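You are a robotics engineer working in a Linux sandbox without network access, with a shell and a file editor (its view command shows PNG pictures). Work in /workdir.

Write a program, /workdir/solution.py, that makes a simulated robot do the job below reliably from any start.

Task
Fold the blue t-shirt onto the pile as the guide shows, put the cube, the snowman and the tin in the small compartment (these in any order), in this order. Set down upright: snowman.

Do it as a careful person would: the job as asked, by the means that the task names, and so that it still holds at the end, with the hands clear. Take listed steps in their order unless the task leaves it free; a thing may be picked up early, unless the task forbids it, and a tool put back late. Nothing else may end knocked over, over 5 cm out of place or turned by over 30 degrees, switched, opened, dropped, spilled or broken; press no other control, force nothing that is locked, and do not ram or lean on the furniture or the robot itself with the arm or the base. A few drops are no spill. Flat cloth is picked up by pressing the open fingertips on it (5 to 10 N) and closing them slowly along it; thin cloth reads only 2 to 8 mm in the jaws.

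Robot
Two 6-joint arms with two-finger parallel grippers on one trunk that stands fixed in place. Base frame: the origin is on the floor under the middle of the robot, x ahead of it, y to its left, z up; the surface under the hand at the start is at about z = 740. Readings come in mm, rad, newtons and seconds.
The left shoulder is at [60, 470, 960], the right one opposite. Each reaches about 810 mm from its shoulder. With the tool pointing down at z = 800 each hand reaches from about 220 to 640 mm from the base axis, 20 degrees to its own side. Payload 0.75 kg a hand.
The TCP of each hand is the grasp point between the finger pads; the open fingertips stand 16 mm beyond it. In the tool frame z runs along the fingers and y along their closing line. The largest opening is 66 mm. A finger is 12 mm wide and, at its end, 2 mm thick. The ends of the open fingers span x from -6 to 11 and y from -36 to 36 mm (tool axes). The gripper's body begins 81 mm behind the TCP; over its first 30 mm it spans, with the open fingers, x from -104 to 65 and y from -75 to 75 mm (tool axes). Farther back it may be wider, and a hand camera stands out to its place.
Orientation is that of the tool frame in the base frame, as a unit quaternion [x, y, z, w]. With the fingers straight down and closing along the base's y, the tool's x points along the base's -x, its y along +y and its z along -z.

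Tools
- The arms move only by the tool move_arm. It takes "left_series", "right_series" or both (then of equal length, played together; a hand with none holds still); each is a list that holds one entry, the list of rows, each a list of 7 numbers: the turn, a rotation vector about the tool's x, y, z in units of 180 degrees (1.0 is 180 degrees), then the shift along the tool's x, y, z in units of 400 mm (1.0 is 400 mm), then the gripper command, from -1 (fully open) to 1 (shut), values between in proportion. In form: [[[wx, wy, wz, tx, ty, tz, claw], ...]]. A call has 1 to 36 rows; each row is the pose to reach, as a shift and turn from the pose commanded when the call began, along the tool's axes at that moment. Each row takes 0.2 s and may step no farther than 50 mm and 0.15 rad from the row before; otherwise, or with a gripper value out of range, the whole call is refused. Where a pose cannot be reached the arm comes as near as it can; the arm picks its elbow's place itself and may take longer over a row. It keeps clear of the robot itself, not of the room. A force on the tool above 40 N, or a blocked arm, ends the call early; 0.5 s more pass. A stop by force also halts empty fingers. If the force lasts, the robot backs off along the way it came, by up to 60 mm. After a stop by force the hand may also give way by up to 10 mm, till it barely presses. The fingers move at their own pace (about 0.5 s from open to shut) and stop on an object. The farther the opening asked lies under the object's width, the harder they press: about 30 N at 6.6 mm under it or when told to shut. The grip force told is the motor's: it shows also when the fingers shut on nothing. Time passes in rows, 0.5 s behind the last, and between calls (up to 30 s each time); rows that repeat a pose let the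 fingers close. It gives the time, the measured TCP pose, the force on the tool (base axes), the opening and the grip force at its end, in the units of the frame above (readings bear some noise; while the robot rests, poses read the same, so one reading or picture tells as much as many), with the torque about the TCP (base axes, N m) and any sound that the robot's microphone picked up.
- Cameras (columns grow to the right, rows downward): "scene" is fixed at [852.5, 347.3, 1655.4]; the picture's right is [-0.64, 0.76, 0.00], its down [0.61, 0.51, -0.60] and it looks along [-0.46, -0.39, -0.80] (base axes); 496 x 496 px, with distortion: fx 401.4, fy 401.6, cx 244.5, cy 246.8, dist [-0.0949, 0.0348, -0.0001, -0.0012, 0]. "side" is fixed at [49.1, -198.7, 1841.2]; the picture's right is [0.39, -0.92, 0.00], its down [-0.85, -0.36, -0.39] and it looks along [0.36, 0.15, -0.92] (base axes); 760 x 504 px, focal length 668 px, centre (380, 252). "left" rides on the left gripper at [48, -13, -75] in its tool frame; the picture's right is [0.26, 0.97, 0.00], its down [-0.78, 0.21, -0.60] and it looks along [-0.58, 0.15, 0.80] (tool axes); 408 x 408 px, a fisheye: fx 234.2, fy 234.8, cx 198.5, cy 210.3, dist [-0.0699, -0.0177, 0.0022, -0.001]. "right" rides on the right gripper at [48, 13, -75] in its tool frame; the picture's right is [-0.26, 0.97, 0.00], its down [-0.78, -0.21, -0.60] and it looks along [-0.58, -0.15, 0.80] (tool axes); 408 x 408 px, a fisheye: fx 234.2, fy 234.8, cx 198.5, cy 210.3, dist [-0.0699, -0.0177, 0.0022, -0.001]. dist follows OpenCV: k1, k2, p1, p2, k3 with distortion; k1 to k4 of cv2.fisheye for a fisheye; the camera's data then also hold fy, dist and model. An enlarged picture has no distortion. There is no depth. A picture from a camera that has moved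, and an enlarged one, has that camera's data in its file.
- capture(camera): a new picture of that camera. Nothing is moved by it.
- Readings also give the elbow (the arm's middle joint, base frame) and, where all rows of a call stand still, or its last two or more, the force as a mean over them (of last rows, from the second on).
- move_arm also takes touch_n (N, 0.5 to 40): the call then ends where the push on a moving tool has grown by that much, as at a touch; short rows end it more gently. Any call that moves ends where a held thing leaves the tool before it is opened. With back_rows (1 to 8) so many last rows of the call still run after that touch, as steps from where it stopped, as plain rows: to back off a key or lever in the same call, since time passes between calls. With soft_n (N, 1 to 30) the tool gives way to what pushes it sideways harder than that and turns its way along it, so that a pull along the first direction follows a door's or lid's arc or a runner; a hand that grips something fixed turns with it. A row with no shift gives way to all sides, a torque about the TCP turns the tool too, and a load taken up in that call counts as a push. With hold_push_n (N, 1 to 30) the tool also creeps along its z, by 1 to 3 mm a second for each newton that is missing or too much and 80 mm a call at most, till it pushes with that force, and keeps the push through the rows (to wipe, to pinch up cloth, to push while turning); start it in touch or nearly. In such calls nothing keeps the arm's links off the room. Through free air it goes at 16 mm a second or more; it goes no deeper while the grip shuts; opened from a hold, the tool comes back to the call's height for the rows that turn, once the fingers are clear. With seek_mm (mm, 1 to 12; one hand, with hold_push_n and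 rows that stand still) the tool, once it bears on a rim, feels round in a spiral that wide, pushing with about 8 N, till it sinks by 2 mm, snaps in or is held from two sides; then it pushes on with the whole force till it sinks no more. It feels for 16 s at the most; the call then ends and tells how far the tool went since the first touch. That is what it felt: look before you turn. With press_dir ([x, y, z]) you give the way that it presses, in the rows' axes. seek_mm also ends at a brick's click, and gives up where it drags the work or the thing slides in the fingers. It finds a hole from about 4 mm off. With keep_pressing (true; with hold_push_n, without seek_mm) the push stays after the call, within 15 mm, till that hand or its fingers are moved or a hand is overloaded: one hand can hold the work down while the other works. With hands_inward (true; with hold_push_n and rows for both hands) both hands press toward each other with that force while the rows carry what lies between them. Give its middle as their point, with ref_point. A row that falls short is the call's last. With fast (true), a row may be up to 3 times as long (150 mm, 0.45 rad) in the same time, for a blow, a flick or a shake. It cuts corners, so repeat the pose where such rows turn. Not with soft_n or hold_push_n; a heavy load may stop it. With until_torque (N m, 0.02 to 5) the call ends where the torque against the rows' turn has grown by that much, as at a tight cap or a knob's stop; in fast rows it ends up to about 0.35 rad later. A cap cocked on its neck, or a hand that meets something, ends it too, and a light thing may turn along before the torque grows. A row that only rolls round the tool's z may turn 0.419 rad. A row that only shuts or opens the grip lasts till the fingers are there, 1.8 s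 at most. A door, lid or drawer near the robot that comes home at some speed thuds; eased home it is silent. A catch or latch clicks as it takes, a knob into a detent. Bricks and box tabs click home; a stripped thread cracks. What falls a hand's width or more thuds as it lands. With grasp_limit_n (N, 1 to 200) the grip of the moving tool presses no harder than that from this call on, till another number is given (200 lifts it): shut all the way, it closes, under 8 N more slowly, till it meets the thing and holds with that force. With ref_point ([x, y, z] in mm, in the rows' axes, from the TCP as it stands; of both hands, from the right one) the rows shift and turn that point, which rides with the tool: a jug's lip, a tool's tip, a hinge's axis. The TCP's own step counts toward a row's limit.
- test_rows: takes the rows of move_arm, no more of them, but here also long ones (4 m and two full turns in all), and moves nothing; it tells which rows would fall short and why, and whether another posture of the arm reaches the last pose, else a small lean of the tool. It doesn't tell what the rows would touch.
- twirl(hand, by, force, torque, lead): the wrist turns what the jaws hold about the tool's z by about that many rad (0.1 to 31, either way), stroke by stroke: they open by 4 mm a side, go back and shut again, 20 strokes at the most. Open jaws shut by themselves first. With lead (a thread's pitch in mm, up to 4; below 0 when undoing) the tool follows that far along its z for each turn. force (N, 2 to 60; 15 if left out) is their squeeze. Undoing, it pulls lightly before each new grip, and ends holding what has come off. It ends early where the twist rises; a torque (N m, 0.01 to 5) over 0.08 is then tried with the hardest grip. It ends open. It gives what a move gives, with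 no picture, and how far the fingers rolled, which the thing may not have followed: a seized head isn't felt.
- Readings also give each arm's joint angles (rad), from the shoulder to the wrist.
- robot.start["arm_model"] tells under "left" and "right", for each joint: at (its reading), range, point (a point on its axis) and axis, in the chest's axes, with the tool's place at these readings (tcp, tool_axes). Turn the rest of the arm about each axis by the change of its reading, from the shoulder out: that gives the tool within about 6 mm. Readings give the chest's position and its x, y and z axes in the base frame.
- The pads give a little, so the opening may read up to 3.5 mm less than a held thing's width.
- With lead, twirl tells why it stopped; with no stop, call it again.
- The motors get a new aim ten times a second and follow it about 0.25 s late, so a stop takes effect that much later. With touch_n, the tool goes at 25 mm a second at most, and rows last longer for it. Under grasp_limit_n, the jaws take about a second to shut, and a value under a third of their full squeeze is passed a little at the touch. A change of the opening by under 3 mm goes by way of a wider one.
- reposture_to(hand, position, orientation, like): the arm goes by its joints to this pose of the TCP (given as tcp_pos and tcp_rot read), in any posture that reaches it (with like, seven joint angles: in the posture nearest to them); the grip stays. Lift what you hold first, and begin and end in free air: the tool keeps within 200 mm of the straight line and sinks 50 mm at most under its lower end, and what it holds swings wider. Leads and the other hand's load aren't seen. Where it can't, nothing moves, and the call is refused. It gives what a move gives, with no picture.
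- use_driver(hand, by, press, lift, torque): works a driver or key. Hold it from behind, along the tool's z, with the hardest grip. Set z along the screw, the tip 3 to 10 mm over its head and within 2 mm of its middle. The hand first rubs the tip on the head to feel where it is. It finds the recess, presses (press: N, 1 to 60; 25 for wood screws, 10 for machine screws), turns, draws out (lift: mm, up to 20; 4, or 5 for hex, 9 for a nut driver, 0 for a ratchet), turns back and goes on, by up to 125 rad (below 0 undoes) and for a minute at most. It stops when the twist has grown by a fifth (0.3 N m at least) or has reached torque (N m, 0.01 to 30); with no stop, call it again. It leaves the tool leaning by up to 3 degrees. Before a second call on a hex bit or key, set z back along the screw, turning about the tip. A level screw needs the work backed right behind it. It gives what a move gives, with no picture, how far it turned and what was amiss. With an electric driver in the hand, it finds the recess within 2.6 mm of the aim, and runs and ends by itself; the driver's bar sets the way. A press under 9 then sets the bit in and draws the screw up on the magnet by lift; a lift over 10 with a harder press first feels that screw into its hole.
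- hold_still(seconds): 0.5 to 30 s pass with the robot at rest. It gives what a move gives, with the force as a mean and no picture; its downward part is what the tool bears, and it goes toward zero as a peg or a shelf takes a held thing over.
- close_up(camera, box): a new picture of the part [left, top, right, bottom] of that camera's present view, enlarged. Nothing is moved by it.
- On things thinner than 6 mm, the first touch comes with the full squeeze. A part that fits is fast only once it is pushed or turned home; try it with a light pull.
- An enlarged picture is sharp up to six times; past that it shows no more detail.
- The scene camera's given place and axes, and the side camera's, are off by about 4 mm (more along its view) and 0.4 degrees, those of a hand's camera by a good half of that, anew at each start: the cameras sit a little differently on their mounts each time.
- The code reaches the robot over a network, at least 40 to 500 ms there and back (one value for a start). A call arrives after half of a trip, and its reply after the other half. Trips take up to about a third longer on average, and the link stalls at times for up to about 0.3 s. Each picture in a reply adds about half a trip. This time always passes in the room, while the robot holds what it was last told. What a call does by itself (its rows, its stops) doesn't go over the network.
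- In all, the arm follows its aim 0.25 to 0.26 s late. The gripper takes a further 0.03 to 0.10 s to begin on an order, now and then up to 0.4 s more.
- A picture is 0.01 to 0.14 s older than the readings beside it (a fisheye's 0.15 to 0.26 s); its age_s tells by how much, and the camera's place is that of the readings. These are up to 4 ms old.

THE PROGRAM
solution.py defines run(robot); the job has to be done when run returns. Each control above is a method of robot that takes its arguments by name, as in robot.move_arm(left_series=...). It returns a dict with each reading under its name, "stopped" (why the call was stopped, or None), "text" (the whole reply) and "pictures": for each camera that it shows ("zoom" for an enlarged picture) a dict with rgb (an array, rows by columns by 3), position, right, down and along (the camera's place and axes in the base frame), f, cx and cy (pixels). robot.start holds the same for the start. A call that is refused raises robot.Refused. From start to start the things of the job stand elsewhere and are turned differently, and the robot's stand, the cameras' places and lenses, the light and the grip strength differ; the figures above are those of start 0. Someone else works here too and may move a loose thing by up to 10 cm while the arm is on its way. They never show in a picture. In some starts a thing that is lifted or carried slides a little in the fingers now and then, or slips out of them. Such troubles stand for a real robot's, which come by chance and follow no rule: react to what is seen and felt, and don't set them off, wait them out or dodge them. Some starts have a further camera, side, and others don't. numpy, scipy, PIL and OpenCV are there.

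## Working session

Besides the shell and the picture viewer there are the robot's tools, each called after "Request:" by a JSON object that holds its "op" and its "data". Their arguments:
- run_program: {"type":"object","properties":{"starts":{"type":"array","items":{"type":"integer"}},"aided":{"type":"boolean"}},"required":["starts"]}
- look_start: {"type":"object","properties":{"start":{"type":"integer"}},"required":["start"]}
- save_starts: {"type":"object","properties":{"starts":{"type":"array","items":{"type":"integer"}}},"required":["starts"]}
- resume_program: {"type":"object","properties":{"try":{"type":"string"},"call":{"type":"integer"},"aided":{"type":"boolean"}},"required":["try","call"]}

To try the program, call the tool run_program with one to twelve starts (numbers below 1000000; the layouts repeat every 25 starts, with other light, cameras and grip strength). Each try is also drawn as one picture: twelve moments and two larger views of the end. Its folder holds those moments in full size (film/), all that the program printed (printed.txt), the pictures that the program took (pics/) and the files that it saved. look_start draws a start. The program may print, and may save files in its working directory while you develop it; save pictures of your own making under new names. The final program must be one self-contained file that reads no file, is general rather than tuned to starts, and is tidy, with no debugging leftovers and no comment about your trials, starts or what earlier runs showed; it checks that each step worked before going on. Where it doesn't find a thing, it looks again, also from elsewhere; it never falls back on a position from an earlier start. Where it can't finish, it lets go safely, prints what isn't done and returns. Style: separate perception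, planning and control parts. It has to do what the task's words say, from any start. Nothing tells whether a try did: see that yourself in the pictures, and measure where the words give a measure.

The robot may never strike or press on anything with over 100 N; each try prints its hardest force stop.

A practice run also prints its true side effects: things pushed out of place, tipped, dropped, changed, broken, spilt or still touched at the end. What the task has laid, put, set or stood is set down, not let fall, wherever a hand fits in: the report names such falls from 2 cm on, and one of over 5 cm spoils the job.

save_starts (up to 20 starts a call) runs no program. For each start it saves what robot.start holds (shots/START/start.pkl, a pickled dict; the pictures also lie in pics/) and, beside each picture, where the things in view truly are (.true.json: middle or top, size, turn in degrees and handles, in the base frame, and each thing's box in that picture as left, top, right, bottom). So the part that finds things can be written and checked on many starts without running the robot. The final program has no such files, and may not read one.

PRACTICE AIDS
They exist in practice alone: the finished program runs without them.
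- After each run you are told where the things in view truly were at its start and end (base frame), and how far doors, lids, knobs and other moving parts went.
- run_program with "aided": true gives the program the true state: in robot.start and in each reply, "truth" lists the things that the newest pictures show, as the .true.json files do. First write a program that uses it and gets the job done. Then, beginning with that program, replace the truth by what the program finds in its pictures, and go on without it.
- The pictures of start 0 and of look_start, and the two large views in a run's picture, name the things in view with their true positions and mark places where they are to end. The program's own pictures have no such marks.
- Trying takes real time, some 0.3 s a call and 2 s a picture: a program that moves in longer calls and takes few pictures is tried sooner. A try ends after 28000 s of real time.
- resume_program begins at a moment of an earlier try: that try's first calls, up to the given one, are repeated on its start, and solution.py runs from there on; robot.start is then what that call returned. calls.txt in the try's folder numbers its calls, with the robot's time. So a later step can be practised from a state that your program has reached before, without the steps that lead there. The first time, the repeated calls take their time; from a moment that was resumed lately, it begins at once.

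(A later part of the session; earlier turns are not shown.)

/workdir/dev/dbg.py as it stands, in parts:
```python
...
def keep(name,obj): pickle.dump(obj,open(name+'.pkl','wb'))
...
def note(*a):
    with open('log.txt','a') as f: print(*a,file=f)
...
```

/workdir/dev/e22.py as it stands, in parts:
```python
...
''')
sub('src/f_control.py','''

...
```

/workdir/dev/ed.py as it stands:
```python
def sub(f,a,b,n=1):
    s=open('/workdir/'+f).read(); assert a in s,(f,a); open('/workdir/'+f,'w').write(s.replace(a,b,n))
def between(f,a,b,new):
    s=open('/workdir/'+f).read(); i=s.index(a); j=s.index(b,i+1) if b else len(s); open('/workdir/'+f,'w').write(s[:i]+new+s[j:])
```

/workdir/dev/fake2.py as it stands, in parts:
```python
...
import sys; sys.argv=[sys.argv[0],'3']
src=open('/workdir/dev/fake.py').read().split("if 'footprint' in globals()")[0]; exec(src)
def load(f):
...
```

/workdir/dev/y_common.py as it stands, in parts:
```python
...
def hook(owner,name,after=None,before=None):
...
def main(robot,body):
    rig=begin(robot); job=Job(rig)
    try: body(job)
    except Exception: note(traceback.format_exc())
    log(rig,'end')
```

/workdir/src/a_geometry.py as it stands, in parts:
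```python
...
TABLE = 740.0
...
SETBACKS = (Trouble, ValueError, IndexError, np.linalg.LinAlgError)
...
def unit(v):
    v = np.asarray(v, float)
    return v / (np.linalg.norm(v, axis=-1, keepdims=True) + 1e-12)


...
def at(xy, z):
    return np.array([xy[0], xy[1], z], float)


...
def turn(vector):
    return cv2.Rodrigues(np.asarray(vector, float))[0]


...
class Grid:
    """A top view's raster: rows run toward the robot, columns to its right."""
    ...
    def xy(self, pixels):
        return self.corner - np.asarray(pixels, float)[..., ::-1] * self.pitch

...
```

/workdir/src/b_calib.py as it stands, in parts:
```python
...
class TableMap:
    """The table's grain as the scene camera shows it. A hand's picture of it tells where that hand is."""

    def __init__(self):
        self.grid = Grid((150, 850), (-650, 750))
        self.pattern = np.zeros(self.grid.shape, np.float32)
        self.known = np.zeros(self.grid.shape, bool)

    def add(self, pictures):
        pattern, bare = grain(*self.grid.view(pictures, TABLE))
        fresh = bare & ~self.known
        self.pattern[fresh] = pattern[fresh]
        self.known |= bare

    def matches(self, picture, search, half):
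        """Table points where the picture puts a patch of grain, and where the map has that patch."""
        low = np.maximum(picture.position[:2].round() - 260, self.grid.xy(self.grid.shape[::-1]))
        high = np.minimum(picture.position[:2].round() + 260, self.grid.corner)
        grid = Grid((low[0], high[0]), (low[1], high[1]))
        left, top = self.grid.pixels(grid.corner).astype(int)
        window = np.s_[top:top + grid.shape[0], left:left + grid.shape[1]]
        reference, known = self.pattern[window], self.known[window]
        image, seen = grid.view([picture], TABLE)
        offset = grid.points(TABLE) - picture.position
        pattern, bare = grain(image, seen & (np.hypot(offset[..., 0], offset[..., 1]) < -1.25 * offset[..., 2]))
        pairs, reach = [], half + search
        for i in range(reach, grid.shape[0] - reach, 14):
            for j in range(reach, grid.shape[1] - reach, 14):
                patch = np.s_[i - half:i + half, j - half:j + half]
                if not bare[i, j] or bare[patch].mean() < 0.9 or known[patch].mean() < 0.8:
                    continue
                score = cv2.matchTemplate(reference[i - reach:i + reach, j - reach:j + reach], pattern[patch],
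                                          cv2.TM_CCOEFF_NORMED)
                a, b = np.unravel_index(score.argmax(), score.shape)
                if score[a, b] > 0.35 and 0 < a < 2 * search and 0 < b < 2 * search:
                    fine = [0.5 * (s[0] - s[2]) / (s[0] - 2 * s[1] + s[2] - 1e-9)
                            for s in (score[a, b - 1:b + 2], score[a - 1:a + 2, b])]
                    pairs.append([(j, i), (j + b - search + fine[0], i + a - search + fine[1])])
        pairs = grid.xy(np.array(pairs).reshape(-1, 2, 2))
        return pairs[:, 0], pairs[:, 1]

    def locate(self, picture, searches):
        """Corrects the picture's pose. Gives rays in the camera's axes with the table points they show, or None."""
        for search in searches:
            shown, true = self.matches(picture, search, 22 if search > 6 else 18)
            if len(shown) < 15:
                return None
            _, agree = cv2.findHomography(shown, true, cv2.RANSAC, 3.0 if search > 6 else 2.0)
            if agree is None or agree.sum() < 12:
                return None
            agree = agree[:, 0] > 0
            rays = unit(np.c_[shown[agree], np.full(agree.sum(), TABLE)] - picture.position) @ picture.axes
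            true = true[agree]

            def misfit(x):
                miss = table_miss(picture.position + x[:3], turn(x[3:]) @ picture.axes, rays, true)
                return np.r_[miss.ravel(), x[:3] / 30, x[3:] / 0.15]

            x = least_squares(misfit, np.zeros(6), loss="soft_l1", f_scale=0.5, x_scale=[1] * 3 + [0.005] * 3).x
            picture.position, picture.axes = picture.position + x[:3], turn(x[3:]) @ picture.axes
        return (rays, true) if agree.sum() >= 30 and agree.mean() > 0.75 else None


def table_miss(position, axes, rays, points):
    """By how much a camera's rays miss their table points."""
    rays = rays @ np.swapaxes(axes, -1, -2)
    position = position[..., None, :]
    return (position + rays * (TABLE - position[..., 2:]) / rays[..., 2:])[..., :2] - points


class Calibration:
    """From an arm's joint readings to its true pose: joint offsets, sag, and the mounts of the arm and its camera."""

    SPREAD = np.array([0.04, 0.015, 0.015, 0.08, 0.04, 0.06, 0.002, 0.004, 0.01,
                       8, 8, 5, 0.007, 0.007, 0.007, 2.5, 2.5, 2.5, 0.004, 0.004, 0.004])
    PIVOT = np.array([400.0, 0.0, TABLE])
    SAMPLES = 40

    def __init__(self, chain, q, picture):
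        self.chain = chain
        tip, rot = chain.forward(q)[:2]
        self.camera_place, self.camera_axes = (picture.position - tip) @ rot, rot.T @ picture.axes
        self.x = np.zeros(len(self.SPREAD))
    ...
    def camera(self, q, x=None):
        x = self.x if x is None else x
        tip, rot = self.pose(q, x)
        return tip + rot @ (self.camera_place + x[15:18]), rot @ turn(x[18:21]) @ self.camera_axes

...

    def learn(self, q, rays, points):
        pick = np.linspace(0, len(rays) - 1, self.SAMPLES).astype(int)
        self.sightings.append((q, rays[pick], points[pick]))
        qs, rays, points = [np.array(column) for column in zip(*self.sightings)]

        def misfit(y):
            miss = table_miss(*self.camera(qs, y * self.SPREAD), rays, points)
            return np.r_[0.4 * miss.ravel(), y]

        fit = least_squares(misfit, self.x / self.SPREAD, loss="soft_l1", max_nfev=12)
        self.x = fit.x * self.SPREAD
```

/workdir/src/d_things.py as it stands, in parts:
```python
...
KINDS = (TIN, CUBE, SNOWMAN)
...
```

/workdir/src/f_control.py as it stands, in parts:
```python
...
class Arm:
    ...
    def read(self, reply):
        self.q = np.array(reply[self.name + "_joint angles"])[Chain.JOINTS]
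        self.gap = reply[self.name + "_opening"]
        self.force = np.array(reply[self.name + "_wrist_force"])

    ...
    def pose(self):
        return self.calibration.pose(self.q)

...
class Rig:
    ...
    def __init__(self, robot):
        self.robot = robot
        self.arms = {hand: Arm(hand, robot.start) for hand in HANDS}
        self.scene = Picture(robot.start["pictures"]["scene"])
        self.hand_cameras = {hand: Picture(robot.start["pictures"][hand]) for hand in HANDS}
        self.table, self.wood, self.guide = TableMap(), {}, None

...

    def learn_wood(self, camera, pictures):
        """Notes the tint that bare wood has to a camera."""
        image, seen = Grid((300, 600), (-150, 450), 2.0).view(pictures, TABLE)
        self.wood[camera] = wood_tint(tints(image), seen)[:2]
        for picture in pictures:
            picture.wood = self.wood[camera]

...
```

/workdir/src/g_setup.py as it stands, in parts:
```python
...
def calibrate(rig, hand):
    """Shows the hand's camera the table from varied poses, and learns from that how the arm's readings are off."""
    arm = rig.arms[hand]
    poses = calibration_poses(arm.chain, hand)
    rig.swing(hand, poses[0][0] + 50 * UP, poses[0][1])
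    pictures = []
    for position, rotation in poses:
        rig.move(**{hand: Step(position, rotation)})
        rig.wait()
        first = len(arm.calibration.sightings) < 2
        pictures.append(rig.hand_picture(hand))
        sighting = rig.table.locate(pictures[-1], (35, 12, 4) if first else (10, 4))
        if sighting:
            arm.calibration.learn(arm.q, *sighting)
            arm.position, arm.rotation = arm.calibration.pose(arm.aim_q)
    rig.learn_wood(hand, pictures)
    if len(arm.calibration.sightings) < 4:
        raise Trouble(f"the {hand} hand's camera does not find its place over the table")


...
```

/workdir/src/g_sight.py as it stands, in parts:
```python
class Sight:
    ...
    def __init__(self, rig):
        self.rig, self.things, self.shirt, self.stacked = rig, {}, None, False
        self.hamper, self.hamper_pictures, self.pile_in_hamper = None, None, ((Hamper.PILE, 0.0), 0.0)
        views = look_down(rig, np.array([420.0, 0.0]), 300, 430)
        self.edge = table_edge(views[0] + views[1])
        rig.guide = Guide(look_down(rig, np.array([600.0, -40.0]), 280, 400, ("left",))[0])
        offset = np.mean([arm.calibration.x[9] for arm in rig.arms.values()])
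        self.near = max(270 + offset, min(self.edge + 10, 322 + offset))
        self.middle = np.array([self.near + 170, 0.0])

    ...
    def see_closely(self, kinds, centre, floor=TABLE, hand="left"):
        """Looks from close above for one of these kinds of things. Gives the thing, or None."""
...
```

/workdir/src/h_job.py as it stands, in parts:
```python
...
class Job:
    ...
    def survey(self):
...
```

```bash
cd /workdir; cat src/c_cloth.py src/d_things.py
```

```text
# ======================================================================================================================
# Perception: cloth
# ======================================================================================================================

SHIRT_COLOUR, PILE_COLOUR, ROBOT_COLOUR = range(3)


def colour_masks(picture):
    """Channels that tell how far each pixel is the blue shirt, the pile's top, and the robot."""
    tint = tints(picture.rgb, 0.8)
    red, yellow = np.moveaxis(tint[..., :2] - picture.wood, -1, 0)
    bare = (np.abs(red) < 0.08) & (np.abs(yellow) < 0.1)
    light = tint[..., 2] - np.percentile(tint[bare, 2] if bare.sum() > 500 else tint[..., 2], 75)
    cool = red < -0.3
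    blue = cool & (yellow < 0.46 * red)
    dark = (light < -1.1) & ~cool & (red < 0.55)
    return np.dstack([blue, cool & ~blue, dark]).astype(np.uint8) * 255


def largest(mask):
    count, labels, stats, _ = cv2.connectedComponentsWithStats(mask.astype(np.uint8))
    return labels == 1 + stats[1:, cv2.CC_STAT_AREA].argmax() if count > 1 else mask


def footprint(grid, views, z, colour=SHIRT_COLOUR):
    """Where every view that sees the level z shows this colour."""
    shown, denied = np.zeros(grid.shape, bool), np.zeros(grid.shape, bool)
    points = grid.points(z)
    for picture in [picture for view in views for picture in view]:
        masks, seen = picture.sample(points, colour_masks(picture))
        inside = masks[..., colour] > 127
        shown |= seen & inside
        denied |= seen & ~inside & ~grow(masks[..., ROBOT_COLOUR] > 127, 2)
    return shown & ~denied


def filled(mask):
    contours, _ = cv2.findContours(mask.astype(np.uint8), cv2.RETR_EXTERNAL, cv2.CHAIN_APPROX_NONE)
    return cv2.drawContours(np.zeros(mask.shape, np.uint8), contours, -1, 1, -1) > 0


def evenly(outline):
    """An outline smoothed, running anticlockwise, with one point to the millimetre."""
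    line = sum(np.roll(outline, shift, 0) for shift in range(-2, 3)) / 5
    line = line if cv2.contourArea(line.astype(np.float32), True) > 0 else line[::-1]
    run = np.r_[0, np.cumsum(np.linalg.norm(np.diff(line, axis=0), axis=1))]
    return np.array([np.interp(np.arange(0, run[-1]), run, column) for column in line.T]).T


def bends_of(outline):
    """By how many degrees an outline turns at each of its points; above zero at a corner that points outward."""
    chords = np.roll(outline, -13, 0) - outline
    headings = np.degrees(np.arctan2(chords[:, 1], chords[:, 0]))
    return wrap(headings - np.roll(headings, 13))


class Shape:
    """An outline on the table, as the points inside it, one to the square millimetre, in a frame of its own."""

    def __init__(self, points, frame):
        self.points = points
        self.set_frame(frame)

    def set_frame(self, frame):
        self.frame = frame
        self.u, self.v = frame.local(self.points).T

    def along(self, v):
        """The least and the greatest u on the line v; not numbers where it misses the shape."""
        u = self.u[np.abs(self.v - v) < 1.5]
        return np.array([u.min(), u.max()] if len(u) > 8 else [np.nan, np.nan])

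    def across(self, u):
        v = self.v[np.abs(self.u - u) < 1.5]
        return np.array([v.min(), v.max()] if len(v) > 8 else [np.nan, np.nan])

    def centre_on_sides(self, first, last):
        """Lays the u axis midway between the sides, as they run between two values of u. Gives their distance."""
        stations = np.linspace(first, last, 12)
        sides = np.array([self.across(u) for u in stations])
        known = ~np.isnan(sides[:, 0])
        if known.sum() < 4:
            return 0.0
        slope, offset = np.polyfit(stations[known], sides[known].mean(1), 1)
        self.set_frame(Frame(self.frame.world(0, offset), self.frame.angle + np.degrees(np.arctan(slope))))
        return float(np.median(np.diff(sides[known])))


class Shirt(Shape):
    """The blue shirt. Where its hem shows, `width` is the hem's and the frame runs from its middle into the body."""

    def __init__(self, grid, views, z=TABLE + 4):
        blue = largest(footprint(grid, views, z))
        whole = grow(grow(filled(blue), -2), 2)
        if whole.sum() < 4000:
            raise Trouble("the blue t-shirt is not in sight")
        points = grid.where(whole)
        super().__init__(points, Frame(points.mean(0), 0))
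        contours, _ = cv2.findContours(whole.astype(np.uint8), cv2.RETR_EXTERNAL, cv2.CHAIN_APPROX_NONE)
        self.outline = evenly(grid.xy(max(contours, key=len)[:, 0]))
        self.bends = bends_of(self.outline)
        self.print_shows = (whole & ~blue).sum() > 250
        self.width = self.length = None

    def square_end(self, widths, angles, depth=70.0):
        """Looks for an end of the outline that is square and of a width in this range, and sets the frame there."""
        sparse, best = self.points[::7], (0.965, None)
        for angle in angles:
            u, v = Frame((0, 0), angle).local(sparse).T
            end = np.partition(u, 40)[40]
            band = v[(u > end + 10) & (u < end + depth)]
            low, high = np.percentile(band, [2, 98]) @ np.array([[98, -2], [-2, 98]]) / 96
            fill = 7 * (u < end + depth).sum() / ((high - low) * depth)
            if widths[0] < high - low < widths[1] and fill > best[0]:
                best = fill, Frame(Frame((0, 0), angle).world(end, (low + high) / 2), angle)
        if best[1] is not None:
            self.set_frame(best[1])
            self.length = self.u[np.abs(self.v) < 60].max()
            self.width = self.centre_on_sides(15, 170 if self.length > 290 else depth + 10)
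            self.set_frame(Frame(self.frame.world(np.nanmedian([self.along(v)[0] for v in range(-60, 61, 20)]), 0),
                                 self.frame.angle))
            self.length = self.u[np.abs(self.v) < 60].max()
        return best[1] is not None

    def on_outline(self, *indices):
        return self.outline[np.array(indices) % len(self.outline)]

    def is_corner(self, index, least):
        """Whether the outline has a corner there that points outward."""
        near = np.take(self.bends, index + np.arange(-14, 15), mode="wrap")
        return near[14] >= max(near.max(), least)

    def corners(self, least):
        """Pairs of indices of neighbouring corners."""
        corners = [index for index in np.flatnonzero(self.bends > least) if self.is_corner(index, least)]
        return zip(corners, corners[1:] + [index + len(self.outline) for index in corners[:1]])

    def cuffs(self):
        """The sleeves' ends that lie flat in the outline, as indices of the corner at the underarm and the other."""
        cuffs = []
        for a, b in self.corners(38):
            before, first, second, after = self.on_outline(a - 60, a, b, b + 60)
            if 42 < norm(second - first) < 86 and b - a < 1.14 * norm(second - first):
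                flares = np.array([first - before, after - second]) @ unit(second - first)
                if flares.min() < 30 and np.ptp(flares) > 6:
                    cuffs.append((a, b) if flares[0] > flares[1] else (b, a))
        return cuffs

    def sticks_out(self, *indices):
        """Whether these points of the outline end a part that is no wider than a sleeve."""
        middle = self.on_outline(*indices).mean(0)
        return (np.linalg.norm(self.points - middle, axis=1) < 70).sum() < 6100

    def collar(self):
        """The indices of the collar's two tips, where the outline shows it between long, sloping shoulders."""
        for a, b in self.corners(22):
            first, second = self.on_outline(a, b)
            frame = Frame((first + second) / 2, heading(second - first) - 90)
            dips = -frame.local(self.on_outline(*range(a, b)))[:, 0]
            hollow = 60 < norm(second - first) < 100 and 5 < dips.max() < 26 and dips.mean() > 0.5 * dips.max()
            tops = [frame.local(self.on_outline(*(tip + side * np.array([0, 60, 110])))) * (-1, side)
                    for tip, side in ((a, -1), (b, 1))]
            slopes = np.array([[90 - heading(run) for run in np.diff(top, axis=0)] for top in tops])
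            if hollow and (slopes > (3, -25)).all() and (slopes < (55, 65)).all():
                return a, b
        return None

    def straight_run(self, index, sense, most, least=20):
        """How far the outline runs on from a corner before it bends again, and that bend."""
        bends = np.take(self.bends, index + sense * np.arange(least, most + 12), mode="wrap")
        first = int(np.argmax(np.r_[(bends < -20) | (bends > 36), True]))
        if first >= most - least:
            return most, 0.0
        sharpest = first + np.abs(bends[first:first + 12]).argmax()
        return least + sharpest, bends[sharpest]

    def sleeve(self, side):
        """The points, as u and v, of what lies beyond the body on its left (1) or right (-1) side."""
        beyond = (side * self.v > self.width / 2 + 10) & (self.u > 60)
        return np.c_[self.u[beyond], self.v[beyond]]

    def sleeve_step(self, side):
        """With the shoulders folded down over the body: how far a sleeve's underside sticks out past its top edge."""
        tops = np.array([self.along(side * (self.width / 2 + out))[0] for out in range(7, 62, 2)])
        tops = tops[~np.isnan(tops)]
        return (np.maximum.accumulate(tops) - tops).max() if len(tops) >= 15 else np.inf

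    def tips(self):
        """The corners that stick out of the outline, the farthest first, each with the way into the cloth."""
        sparse = self.points[::3]
        hull = cv2.convexHull(sparse.astype(np.float32))[:, 0]
        tips = []
        for point in hull[np.argsort(-np.linalg.norm(hull - sparse.mean(0), axis=1))]:
            if all(norm(point - other) > 55 for other, _ in tips):
                tips.append((point, self.inward(point)))
        return tips

    def inward(self, point):
        return unit(self.points[np.linalg.norm(self.points - point, axis=1) < 35].mean(0) - point)

# ======================================================================================================================
# Perception: the hamper and its pile
# ======================================================================================================================

class Hamper(Frame):
    """The hamper as seen from above. Its frame runs from its middle toward the small compartment."""

    LENGTH, WIDTH, FLOOR, RIM, PILE_TOP = 320.0, 220.0, TABLE + 4, TABLE + 24, TABLE + 44
    DIVIDER, COMPARTMENT, PILE = 70.0, 114.0, -48.0

    def __init__(self, pictures, pile, table_edge, expected_angle):
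        grid, levels = Grid.around(pile, 260), []
        for z in (self.RIM, TABLE):
            image, seen = grid.view(pictures, z)
            red, _, light = np.moveaxis(tints(image), -1, 0)
            seen &= grid.points(z)[..., 0] > table_edge + 6
            hidden = ~seen | grow(grow(light < np.median(light[seen]) - 1.2, -3), 6)
            levels.append(np.where(hidden, np.nan, light - 2 * np.abs(red - pictures[0].wood[0])))
        rim, normals = self.rim(8.0)

        def contrast(pose, depth):
            """How much more the outside is like the table than the inside. A wall that shows ends on the table."""
            frame = Frame(pose[:2], pose[2])
            shows = ((frame.local(pictures[0].position) - rim) * normals).sum(1) > 0
            points = frame.world(*(rim + np.multiply.outer([depth, -depth, -depth - 4], normals)).transpose(2, 0, 1))
            outside, *inside = np.where(shows, *[grid.value(level, points) for level in levels[::-1]])
            return np.nan_to_num(np.clip(outside - np.mean(inside, 0), -0.15, 0.35)).mean()

        poses = [(*Frame(pile, angle).world(u - self.PILE, v), angle)
                 for angle in range(0, 360, 3) for u in (-16, -8, 0, 8, 16) for v in (-16, -8, 0, 8, 16)]
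        best = np.array(max(poses, key=lambda pose: contrast(pose, 7.0)
                            - 0.04 * (expected_angle is not None and abs(wrap(pose[2] - expected_angle)) > 90)))
        for step, depth in ((2.0, 4.0), (1.0, 2.0), (0.4, 1.5)):
            poses = best + (np.array(list(np.ndindex(7, 7, 7))) - 3) * (step, step, step / 3)
            best = max(poses, key=lambda pose: contrast(pose, depth))
        self.contrast = contrast(best, 2.0)
        super().__init__(best[:2], wrap(best[2] - 90) + 90)

    def distance(self, point):
        """How far a point lies outside the rim; below zero inside."""
        return (np.abs(self.local(point)) - (self.LENGTH / 2, self.WIDTH / 2)).max(-1)

    def in_compartment(self, point):
        return self.distance(point) < -10 and self.local(point)[0] > self.DIVIDER + 10

    @classmethod
    def rim(cls, pitch):
        """Points along the rim, as u and v, and the way out at each."""
        half, points, normals = np.array([cls.LENGTH, cls.WIDTH]) / 2, [], []
        for normal in np.array([(1, 0), (0, 1), (-1, 0), (0, -1)]):
            reach = np.abs(left_of(normal)) @ half
            for along in np.arange(-reach, reach, pitch):
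                points.append(normal * half + along * left_of(normal))
                normals.append(normal)
        return np.array(points), np.array(normals)


def find_hamper(pictures, centre, stacked, *known):
    """Fits the hamper's rim round the pile, whose top may be its own or the shirt. Gives the better fit, or None."""
    grid, fits = Grid.around(centre, 260, 2.0), []
    own, shirt = [footprint(grid, [pictures], Hamper.PILE_TOP, colour) for colour in (PILE_COLOUR, SHIRT_COLOUR)]
    for top in (own | shirt, own) if stacked else (own, own | shirt):
        top = filled(largest(grow(top, -4 / grid.pitch)))
        if top.sum() * grid.pitch ** 2 > 6000 and not (fits and fits[0].contrast > 0.18):
            fits.append(Hamper(pictures, grid.where(top).mean(0), *known))
    return max(fits, key=lambda fit: fit.contrast, default=None)


class Folded(Shape):
    """A folded garment's outline. Its frame runs from the middle of its bounds toward the collar."""

    LENGTH, WIDTH = 178.0, 163.0

    def __init__(self, points, angle):
        super().__init__(points, Frame(points.mean(0), angle))
        self.centre_on_sides(self.u.min() + 25, self.u.max() - 45)
        low, high = np.percentile(self.u, [0.3, 99.9])
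        self.set_frame(Frame(self.frame.world((low + high) / 2, 0), self.frame.angle))
        self.length, self.width = high - low, float(np.ptp(np.percentile(self.v, [0.5, 99.5])))

    def overhangs(self, pile):
        """By how much it reaches past each edge of a pile that has this frame: fold, right side, collar, left side."""
        low, high = np.percentile(pile.local(self.points), [0.3, 99.7], axis=0)
        return np.r_[-low, high] - np.tile([self.LENGTH, self.WIDTH], 2) / 2

    def faults(self, pile, tolerance):
        """What keeps it from lying neatly on a pile that has this frame. Its outline shows a little wider than it is."""
        overhangs = self.overhangs(pile)
        checks = {"it reaches past the pile's edge": overhangs.max() > tolerance,
                  "it falls short of the pile's edge": overhangs.min() < -tolerance,
                  "it is not of the pile's size": np.abs(overhangs[:2] + overhangs[2:] - (0, 5)).max() > tolerance,
                  "it lies askew": abs(wrap(self.frame.angle - pile.angle)) > 8,
                  "it is not square": len(self.points) < 0.8 * self.length * self.width}
        return [fault for fault, found in checks.items() if found]


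def top_garment(pile, pictures, z, colour):
    """What covers the middle of the pile with this colour, or None."""
    grid = Grid.around(pile.origin, 150)
    points = grid.where(filled(largest(footprint(grid, [pictures], z, colour))))
    return Folded(points, pile.angle) if (np.abs(pile.local(points)) < 60).all(1).sum() > 2500 else None


# ======================================================================================================================
# Perception: the table's edge, the guide and the small things
# ======================================================================================================================

def table_edge(pictures):
    """The x of the table's near edge: where, toward the robot, the light first falls off across a whole row."""
    grid, drops = Grid((165, 400), (-200, 200)), []
    for picture in pictures:
        image, seen = grid.view([picture], TABLE)
        light = np.log(image[..., 0] + 5.0)
        drops.append(np.where(seen[:-5] & seen[5:], light[:-5] - light[5:], np.nan))
    drops = np.hstack(drops)
    shares = (drops > 0.25).sum(1) / np.maximum((~np.isnan(drops)).sum(1), 100)
    return grid.corner[0] - (shares > min(0.6, 0.9 * shares.max())).argmax() - 4


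def table_top(image, seen):
    """Where a top view is as light as the bare table."""
    light = tints(image, 1.5)[..., 2]
    return seen & (light > np.median(light[seen]) - 0.45)


def paint_marks(picture, distance):
    """Channels for fine blue print, blue spots smaller than a garment, and what is paler or yellower than the table."""
    tint, scale = tints(picture.rgb, 0.7), picture.focal[0] / distance
    red, yellow = np.moveaxis(tint[..., :2] - picture.wood, -1, 0)
    light = tint[..., 2] - np.percentile(tint[..., 2], 70)
    blue = np.clip((0.55 * yellow - red - 0.04) / 0.22, 0, 1) * (light > -2.2)
    pale = np.clip((-yellow - 0.04) / 0.14, 0, 1) * np.clip(3 * (light + 1.0), 0, 1) * (1 - blue)
    warm = np.clip((yellow - 0.02) / 0.06, 0, 1) * (light > -1.2)
    deep = np.clip((-red - 0.19) / 0.12, 0, 1) * (light > -2.2)
    solid = grow(grow(deep > 0.6, -6 * scale), 6 * scale)
    _, labels, stats, _ = cv2.connectedComponentsWithStats(solid.astype(np.uint8))
    large = stats[:, cv2.CC_STAT_AREA] > 1900 * scale ** 2
    large[np.r_[labels[0], labels[-1], labels[:, 0], labels[:, -1]]] = True
    cloth = grow(solid & large[labels], 8 * scale)
    solid = grow(solid, 4 * scale)
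    marks = np.dstack([blue * ~solid, deep * solid, pale * (1 - deep), warm]) * ~cloth[..., None]
    return marks.astype(np.float32)


class Guide(Frame):
    """The folding guide, a board that leans back. Its frame runs from the middle of its foot to the back."""

    WIDTH, HEIGHT, SLOPE = 420.0, 265.0, 0.5

    def __init__(self, pictures):
        grid = Grid((480, 900), (-450, 420), 2.0)
        white = np.zeros(grid.shape, bool)
        for picture in pictures:
            marks, seen = picture.sample(grid.points(TABLE + 2), paint_marks(picture, 600))
            white |= seen & (marks[..., 2] > 0.6)
        white = largest(grow(white, -2))
        if white.sum() < 1500:
            raise Trouble("the folding guide is not in sight")
        hull = cv2.convexHull(grid.where(grow(white, 2)).astype(np.float32))[:, 0]
        sides = [(a, b) for a, b in zip(hull, np.roll(hull, -1, 0)) if abs(wrap(heading(b - a) + 90)) < 35]
        a, b = max(sides, key=lambda side: norm(side[1] - side[0]))
        super().__init__(a, heading(b - a) + 90)
        u, v = self.local(hull).T
        self.origin = self.world(0, v[u < 10].max() - self.WIDTH / 2)

    def room(self, centres, radii):
        """How far these balls stay off the board."""
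        u, v = np.moveaxis(self.local(centres), -1, 0)
        height = centres[..., 2] - TABLE
        before = (self.SLOPE * height - u) / np.hypot(1, self.SLOPE)
        return (np.max([before, np.abs(v) - self.WIDTH / 2, height - self.HEIGHT], 0) - radii).min(-1)


def rings(centre, radii, axes=np.eye(3)[:2], square=False, lace=0.0, spot=0.0, pale=0.0, warm=0.0):
    """Sample points on circles or squares, as rows of: the point, the way its face looks, and a weight for each mark."""
    count = 24 if square else 14
    angles = np.radians((np.arange(count * len(radii)) + 0.5) * 360 * (1 + (not square) * 0.382 / count) / count)
    ways = np.c_[np.cos(angles), np.sin(angles)]
    ways /= np.abs(ways).max(1, keepdims=True) if square else 1
    points = np.repeat(radii, count)[:, None] * ways @ axes + centre
    weights = np.array([lace, spot, pale, warm]) / len(points)
    return np.c_[points, np.tile([*np.cross(*axes), *weights], (len(points), 1))]


def cube_face(normal, along):
    axes, centre = np.array([along, np.cross(normal, along)], float), 18 * (UP + normal)
    return np.r_[rings(centre, [2.0, 6.0, 9.5, 12.0], axes, lace=1.5, pale=0.6),
                 rings(centre, [17.0], axes, True, lace=-1.5, pale=-0.6)]


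def snowflake(centre):
    """Its six arms, and the gaps between them."""
    arm = np.array([0.02, 0, 0.008, 0])
    return np.array([[*(centre + radius * at(direction(angle), 0)), *UP, *(-arm if angle % 60 else arm)]
                     for angle in range(0, 360, 30) for radius in (8.0, 10.5, 13.0)])


class Kind:
    """A small thing: its width, its height, the height to hold it at, and the pattern that it shows from above."""

    def __init__(self, name, width, height, waist, least, pattern, square=False):
        self.name, self.width, self.height, self.waist = name, width, height, waist
        self.least, self.pattern, self.square = least, np.vstack(pattern), square


SNOWMAN = Kind("snowman", 40.0, 62.0, 21.0, 0.7,
               [rings(54 * UP, [3.0, 7.0, 10.5], spot=0.8), rings(54 * UP, [16.0, 21.0], spot=-1.2),
                rings(19 * UP, [12.0, 17.0], spot=0.4, pale=0.4), rings(19 * UP, [25.0], pale=-0.3)])
TIN = Kind("tin", 50.0, 24.0, 20.0, 0.55, [rings(24 * UP, [6.0, 13.0, 18.0, 22.0], lace=0.7, spot=-1.0, pale=1.0),
                                           rings(24 * UP, [27.0, 31.0], spot=-1.5, pale=-1.0)])
CUBE = Kind("cube", 36.0, 36.0, 23.0, 0.45,
            [cube_face(UP, (1, 0, 0)), *[cube_face(at(direction(a), 0), UP) for a in range(0, 360, 90)],
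             snowflake(36 * UP), rings(36 * UP, [8.0], spot=-0.75, pale=-0.3), rings(10 * UP, [42.0], lace=-1.0),
             rings(36 * UP, [20.0], spot=-0.75, pale=-0.8), rings(36 * UP, [14.5, 16.5], square=True, warm=0.5),
             rings(36 * UP, [19.5, 21.5], square=True, warm=-0.5)], square=True)
KINDS = (TIN, CUBE, SNOWMAN)


class Thing:
    """A small thing at that of the given places where a picture shows it best, standing on the level `floor`."""

    def __init__(self, kind, picture, places, floor=TABLE):
        self.kind, self.floor, self.picture = kind, floor, picture
        self.marks = paint_marks(picture, norm(at(places.mean(0), floor + 30) - picture.position))
        self.xy, self.angle, self.score = self.best_fit(kind.pattern[kind.pattern[:, 5] > 0.5], places, [0.0])
        for pitch, turns in ((1.5, np.arange(0, 180, 7.5)), (0.5, np.arange(-6, 7, 2.0))):
            places = self.xy + pitch * (np.array(list(np.ndindex(9, 9))) - 4)
            self.xy, self.angle, self.score = self.best_fit(kind.pattern, places,
                                                            self.angle + turns if kind.square else [0.0])
        self.found = self.score > kind.least

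    def best_fit(self, pattern, places, angles):
        fits = []
        for angle in angles:
            spin = turn(np.radians(angle) * UP).T
            bases = np.c_[places, np.full(len(places), self.floor)]
            marks, seen = self.picture.sample(bases[:, None] + pattern[:, :3] @ spin, self.marks)
            facing = np.clip(unit(self.picture.position - bases) @ (pattern[:, 3:6] @ spin).T, 0, 1)
            facing[:, pattern[:, 5] > 0.5] = 1
            scores = ((marks * pattern[:, 6:]).sum(-1) * facing).sum(1) - 2 * (~seen).mean(1)
            fits.append((places[scores.argmax()], angle, scores.max()))
        return max(fits, key=lambda fit: fit[2])

    @property
    def waist(self):
        return at(self.xy, self.floor + self.kind.waist)
```

```bash
cd /workdir; cat dev/ed.py; cat dev/t1.py | head -30; cat > /tmp/e1.py <<'EOF'
import sys; sys.path.insert(0,'/workdir/dev')
from ed import *
f='src/b_calib.py'
sub(f,'''    """The table's grain as the scene camera shows it. A hand's picture of it tells where that hand is."""

    def __init__(self):
        self.grid = Grid((150, 850), (-650, 750))
''','''    """The table's grain as the scene camera shows it. A hand's picture of it tells where that hand is.

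    The scene camera sits off its given pose by `x`: a shift along its own axes, and a turn.
    """

    SPREAD = np.array([4, 4, 12, 0.007, 0.007, 0.007])

    def __init__(self, scene):
        self.scene, self.x = scene, np.zeros(len(self.SPREAD))
        self.grid = Grid((150, 850), (-650, 750))
''')
sub(f,'''    def matches(self, picture, search, half):''','''    def true_places(self, points, x):
        rays = np.insert(points, 2, TABLE, axis=-1) - self.scene.position
        return on_table(self.scene.position + self.scene.axes @ x[:3], turn(x[3:]), rays)

    def matches(self, picture, search, half):''')
sub(f,'''        """Corrects the picture's pose. Gives rays in the camera's axes with the table points they show, or None."""
        for search''','''        """Fits the picture's pose to the map. Gives rays in the camera's axes with the points they show, or None."""
        picture.position[:2] += picture.position[:2] - self.true_places(picture.position[None, :2], self.x)[0]
        for search''')
sub(f,'''                miss = table_miss(picture.position + x[:3], turn(x[3:]) @ picture.axes, rays, true)''','''                miss = on_table(picture.position + x[:3], turn(x[3:]) @ picture.axes, rays) - true''')
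between(f,'def table_miss(','class Calibration','''def on_table(position, axes, rays):
    """Where a camera's rays meet the table."""
    rays = rays @ np.swapaxes(axes, -1, -2)
    position = position[..., None, :]
    return (position + rays * (TABLE - position[..., 2:]) / rays[..., 2:])[..., :2]


''')
sub(f,'''8, 8, 5, 0.007, 0.007, 0.007, 2.5''','''2, 2, 2, 0.002, 0.002, 0.002, 2.5''')
s=open(f).read(); i=s.index('    def learn(self, q, rays, points):')
s=s[:i]+'''    def note(self, q, rays, points):
        pick = np.linspace(0, len(rays) - 1, self.SAMPLES).astype(int)
        self.sightings.append((q, rays[pick], points[pick]))


def fit_sightings(table, calibrations):
    """Finds how the scene camera and the arms are off, from all that the hands' cameras have seen of the table."""
    parts = [table] + [calibration for calibration in calibrations if calibration.sightings]
    spread, cuts = np.concatenate([part.SPREAD for part in parts]), np.cumsum([len(part.x) for part in parts])[:-1]
    sightings = [[np.array(column) for column in zip(*part.sightings)] for part in parts[1:]]

    def misfit(y):
        scene, *arms = np.split(y * spread, cuts)
        misses = [on_table(*part.camera(qs, x), rays) - table.true_places(points, scene)
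                  for part, x, (qs, rays, points) in zip(parts[1:], arms, sightings)]
        return np.r_[0.4 * np.concatenate(misses).ravel(), y]

    fit = least_squares(misfit, np.concatenate([part.x for part in parts]) / spread, loss="soft_l1", max_nfev=12)
    for part, x in zip(parts, np.split(fit.x * spread, cuts)):
        part.x = x


'''
open(f,'w').write(s)
sub('src/f_control.py','TableMap(), {}','TableMap(self.scene), {}')
sub('src/f_control.py','''    def learn_wood(self''','''    def recalibrate(self):
        fit_sightings(self.table, [arm.calibration for arm in self.arms.values()])
        for arm in self.arms.values():
            arm.position, arm.rotation = arm.calibration.pose(arm.aim_q)

    def learn_wood(self''')
sub('src/g_setup.py','''            arm.calibration.learn(arm.q, *sighting)
            arm.position, arm.rotation = arm.calibration.pose(arm.aim_q)
''','''            arm.calibration.note(arm.q, *sighting)
            rig.recalibrate()
''')
sub('src/g_sight.py','''        offset = np.mean([arm.calibration.x[9] for arm in rig.arms.values()])
        self.near = max(270 + offset, min(self.edge + 10, 322 + offset))
''','''        self.near = float(np.clip(self.edge + 10, np.clip(rig.guide.origin[0] - 355, 272, 285), 322))
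''')
EOF
python3 /tmp/e1.py
cat > dev/z_cal.py <<'EOF'
def shot(p,rig,hand,box=None): p.q=rig.arms[hand].q.copy(); p.hand=hand
hook(Rig,'hand_picture',shot)
S['obs']=[]
def seen_close(t,sight,*a,**k):
    if t is None: return
    p=t.picture; z=t.floor+t.kind.height*0.85
    S['obs'].append((t.kind.name,p.hand,p.q,unit(at(t.xy,z)-p.position)@p.axes,z,sight.rig.robot.things[t.kind.name]['centre']))
hook(Sight,'see_closely',seen_close)
def body(job):
    S['job']=job; rig=job.rig; t=time.process_time()
    job.survey()
    note('scene',np.round(rig.table.x/rig.table.SPREAD,1).tolist(),'cpu',time.process_time()-t)
    for h,a in rig.arms.items(): note(h,len(a.calibration.sightings),np.round(a.calibration.x/a.calibration.SPREAD,1).tolist())
    for kind in KINDS:
        t=job.sight.things[kind]
        if t.xy[1]<200:
            try: job.sight.see_closely([kind],t.xy,hand='right')
            except SETBACKS: pass
    keep('cal',dict(obs=S['obs'],sight={h:a.calibration.sightings for h,a in rig.arms.items()}))
def run(robot): main(robot,body)
EOF
./build.sh dev/y_common.py dev/z_cal.py
```

```text
def sub(f,a,b,n=1):
    s=open('/workdir/'+f).read(); assert a in s,(f,a); open('/workdir/'+f,'w').write(s.replace(a,b,n))
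def between(f,a,b,new):
    s=open('/workdir/'+f).read(); i=s.index(a); j=s.index(b,i+1) if b else len(s); open('/workdir/'+f,'w').write(s[:i]+new+s[j:])
import glob
for f in sorted(glob.glob('src/*.py'))+['dev/dbg.py']: exec(open(f).read())
def P_(d):
    p=Picture.__new__(Picture); p.__dict__.update(d); return p
def V_(d):
    V=[[P_(p) for p in v] for v in d['V']]
    for v in V:
        if getattr(v[0],'wood',None) is None:
            im,seen=Grid((300,600),(-150,450),2.0).view(v,TABLE); w=wood_tint(tints(im),seen)[:2]
            for p in v: p.wood=w
    return V
2598 solution.py
```

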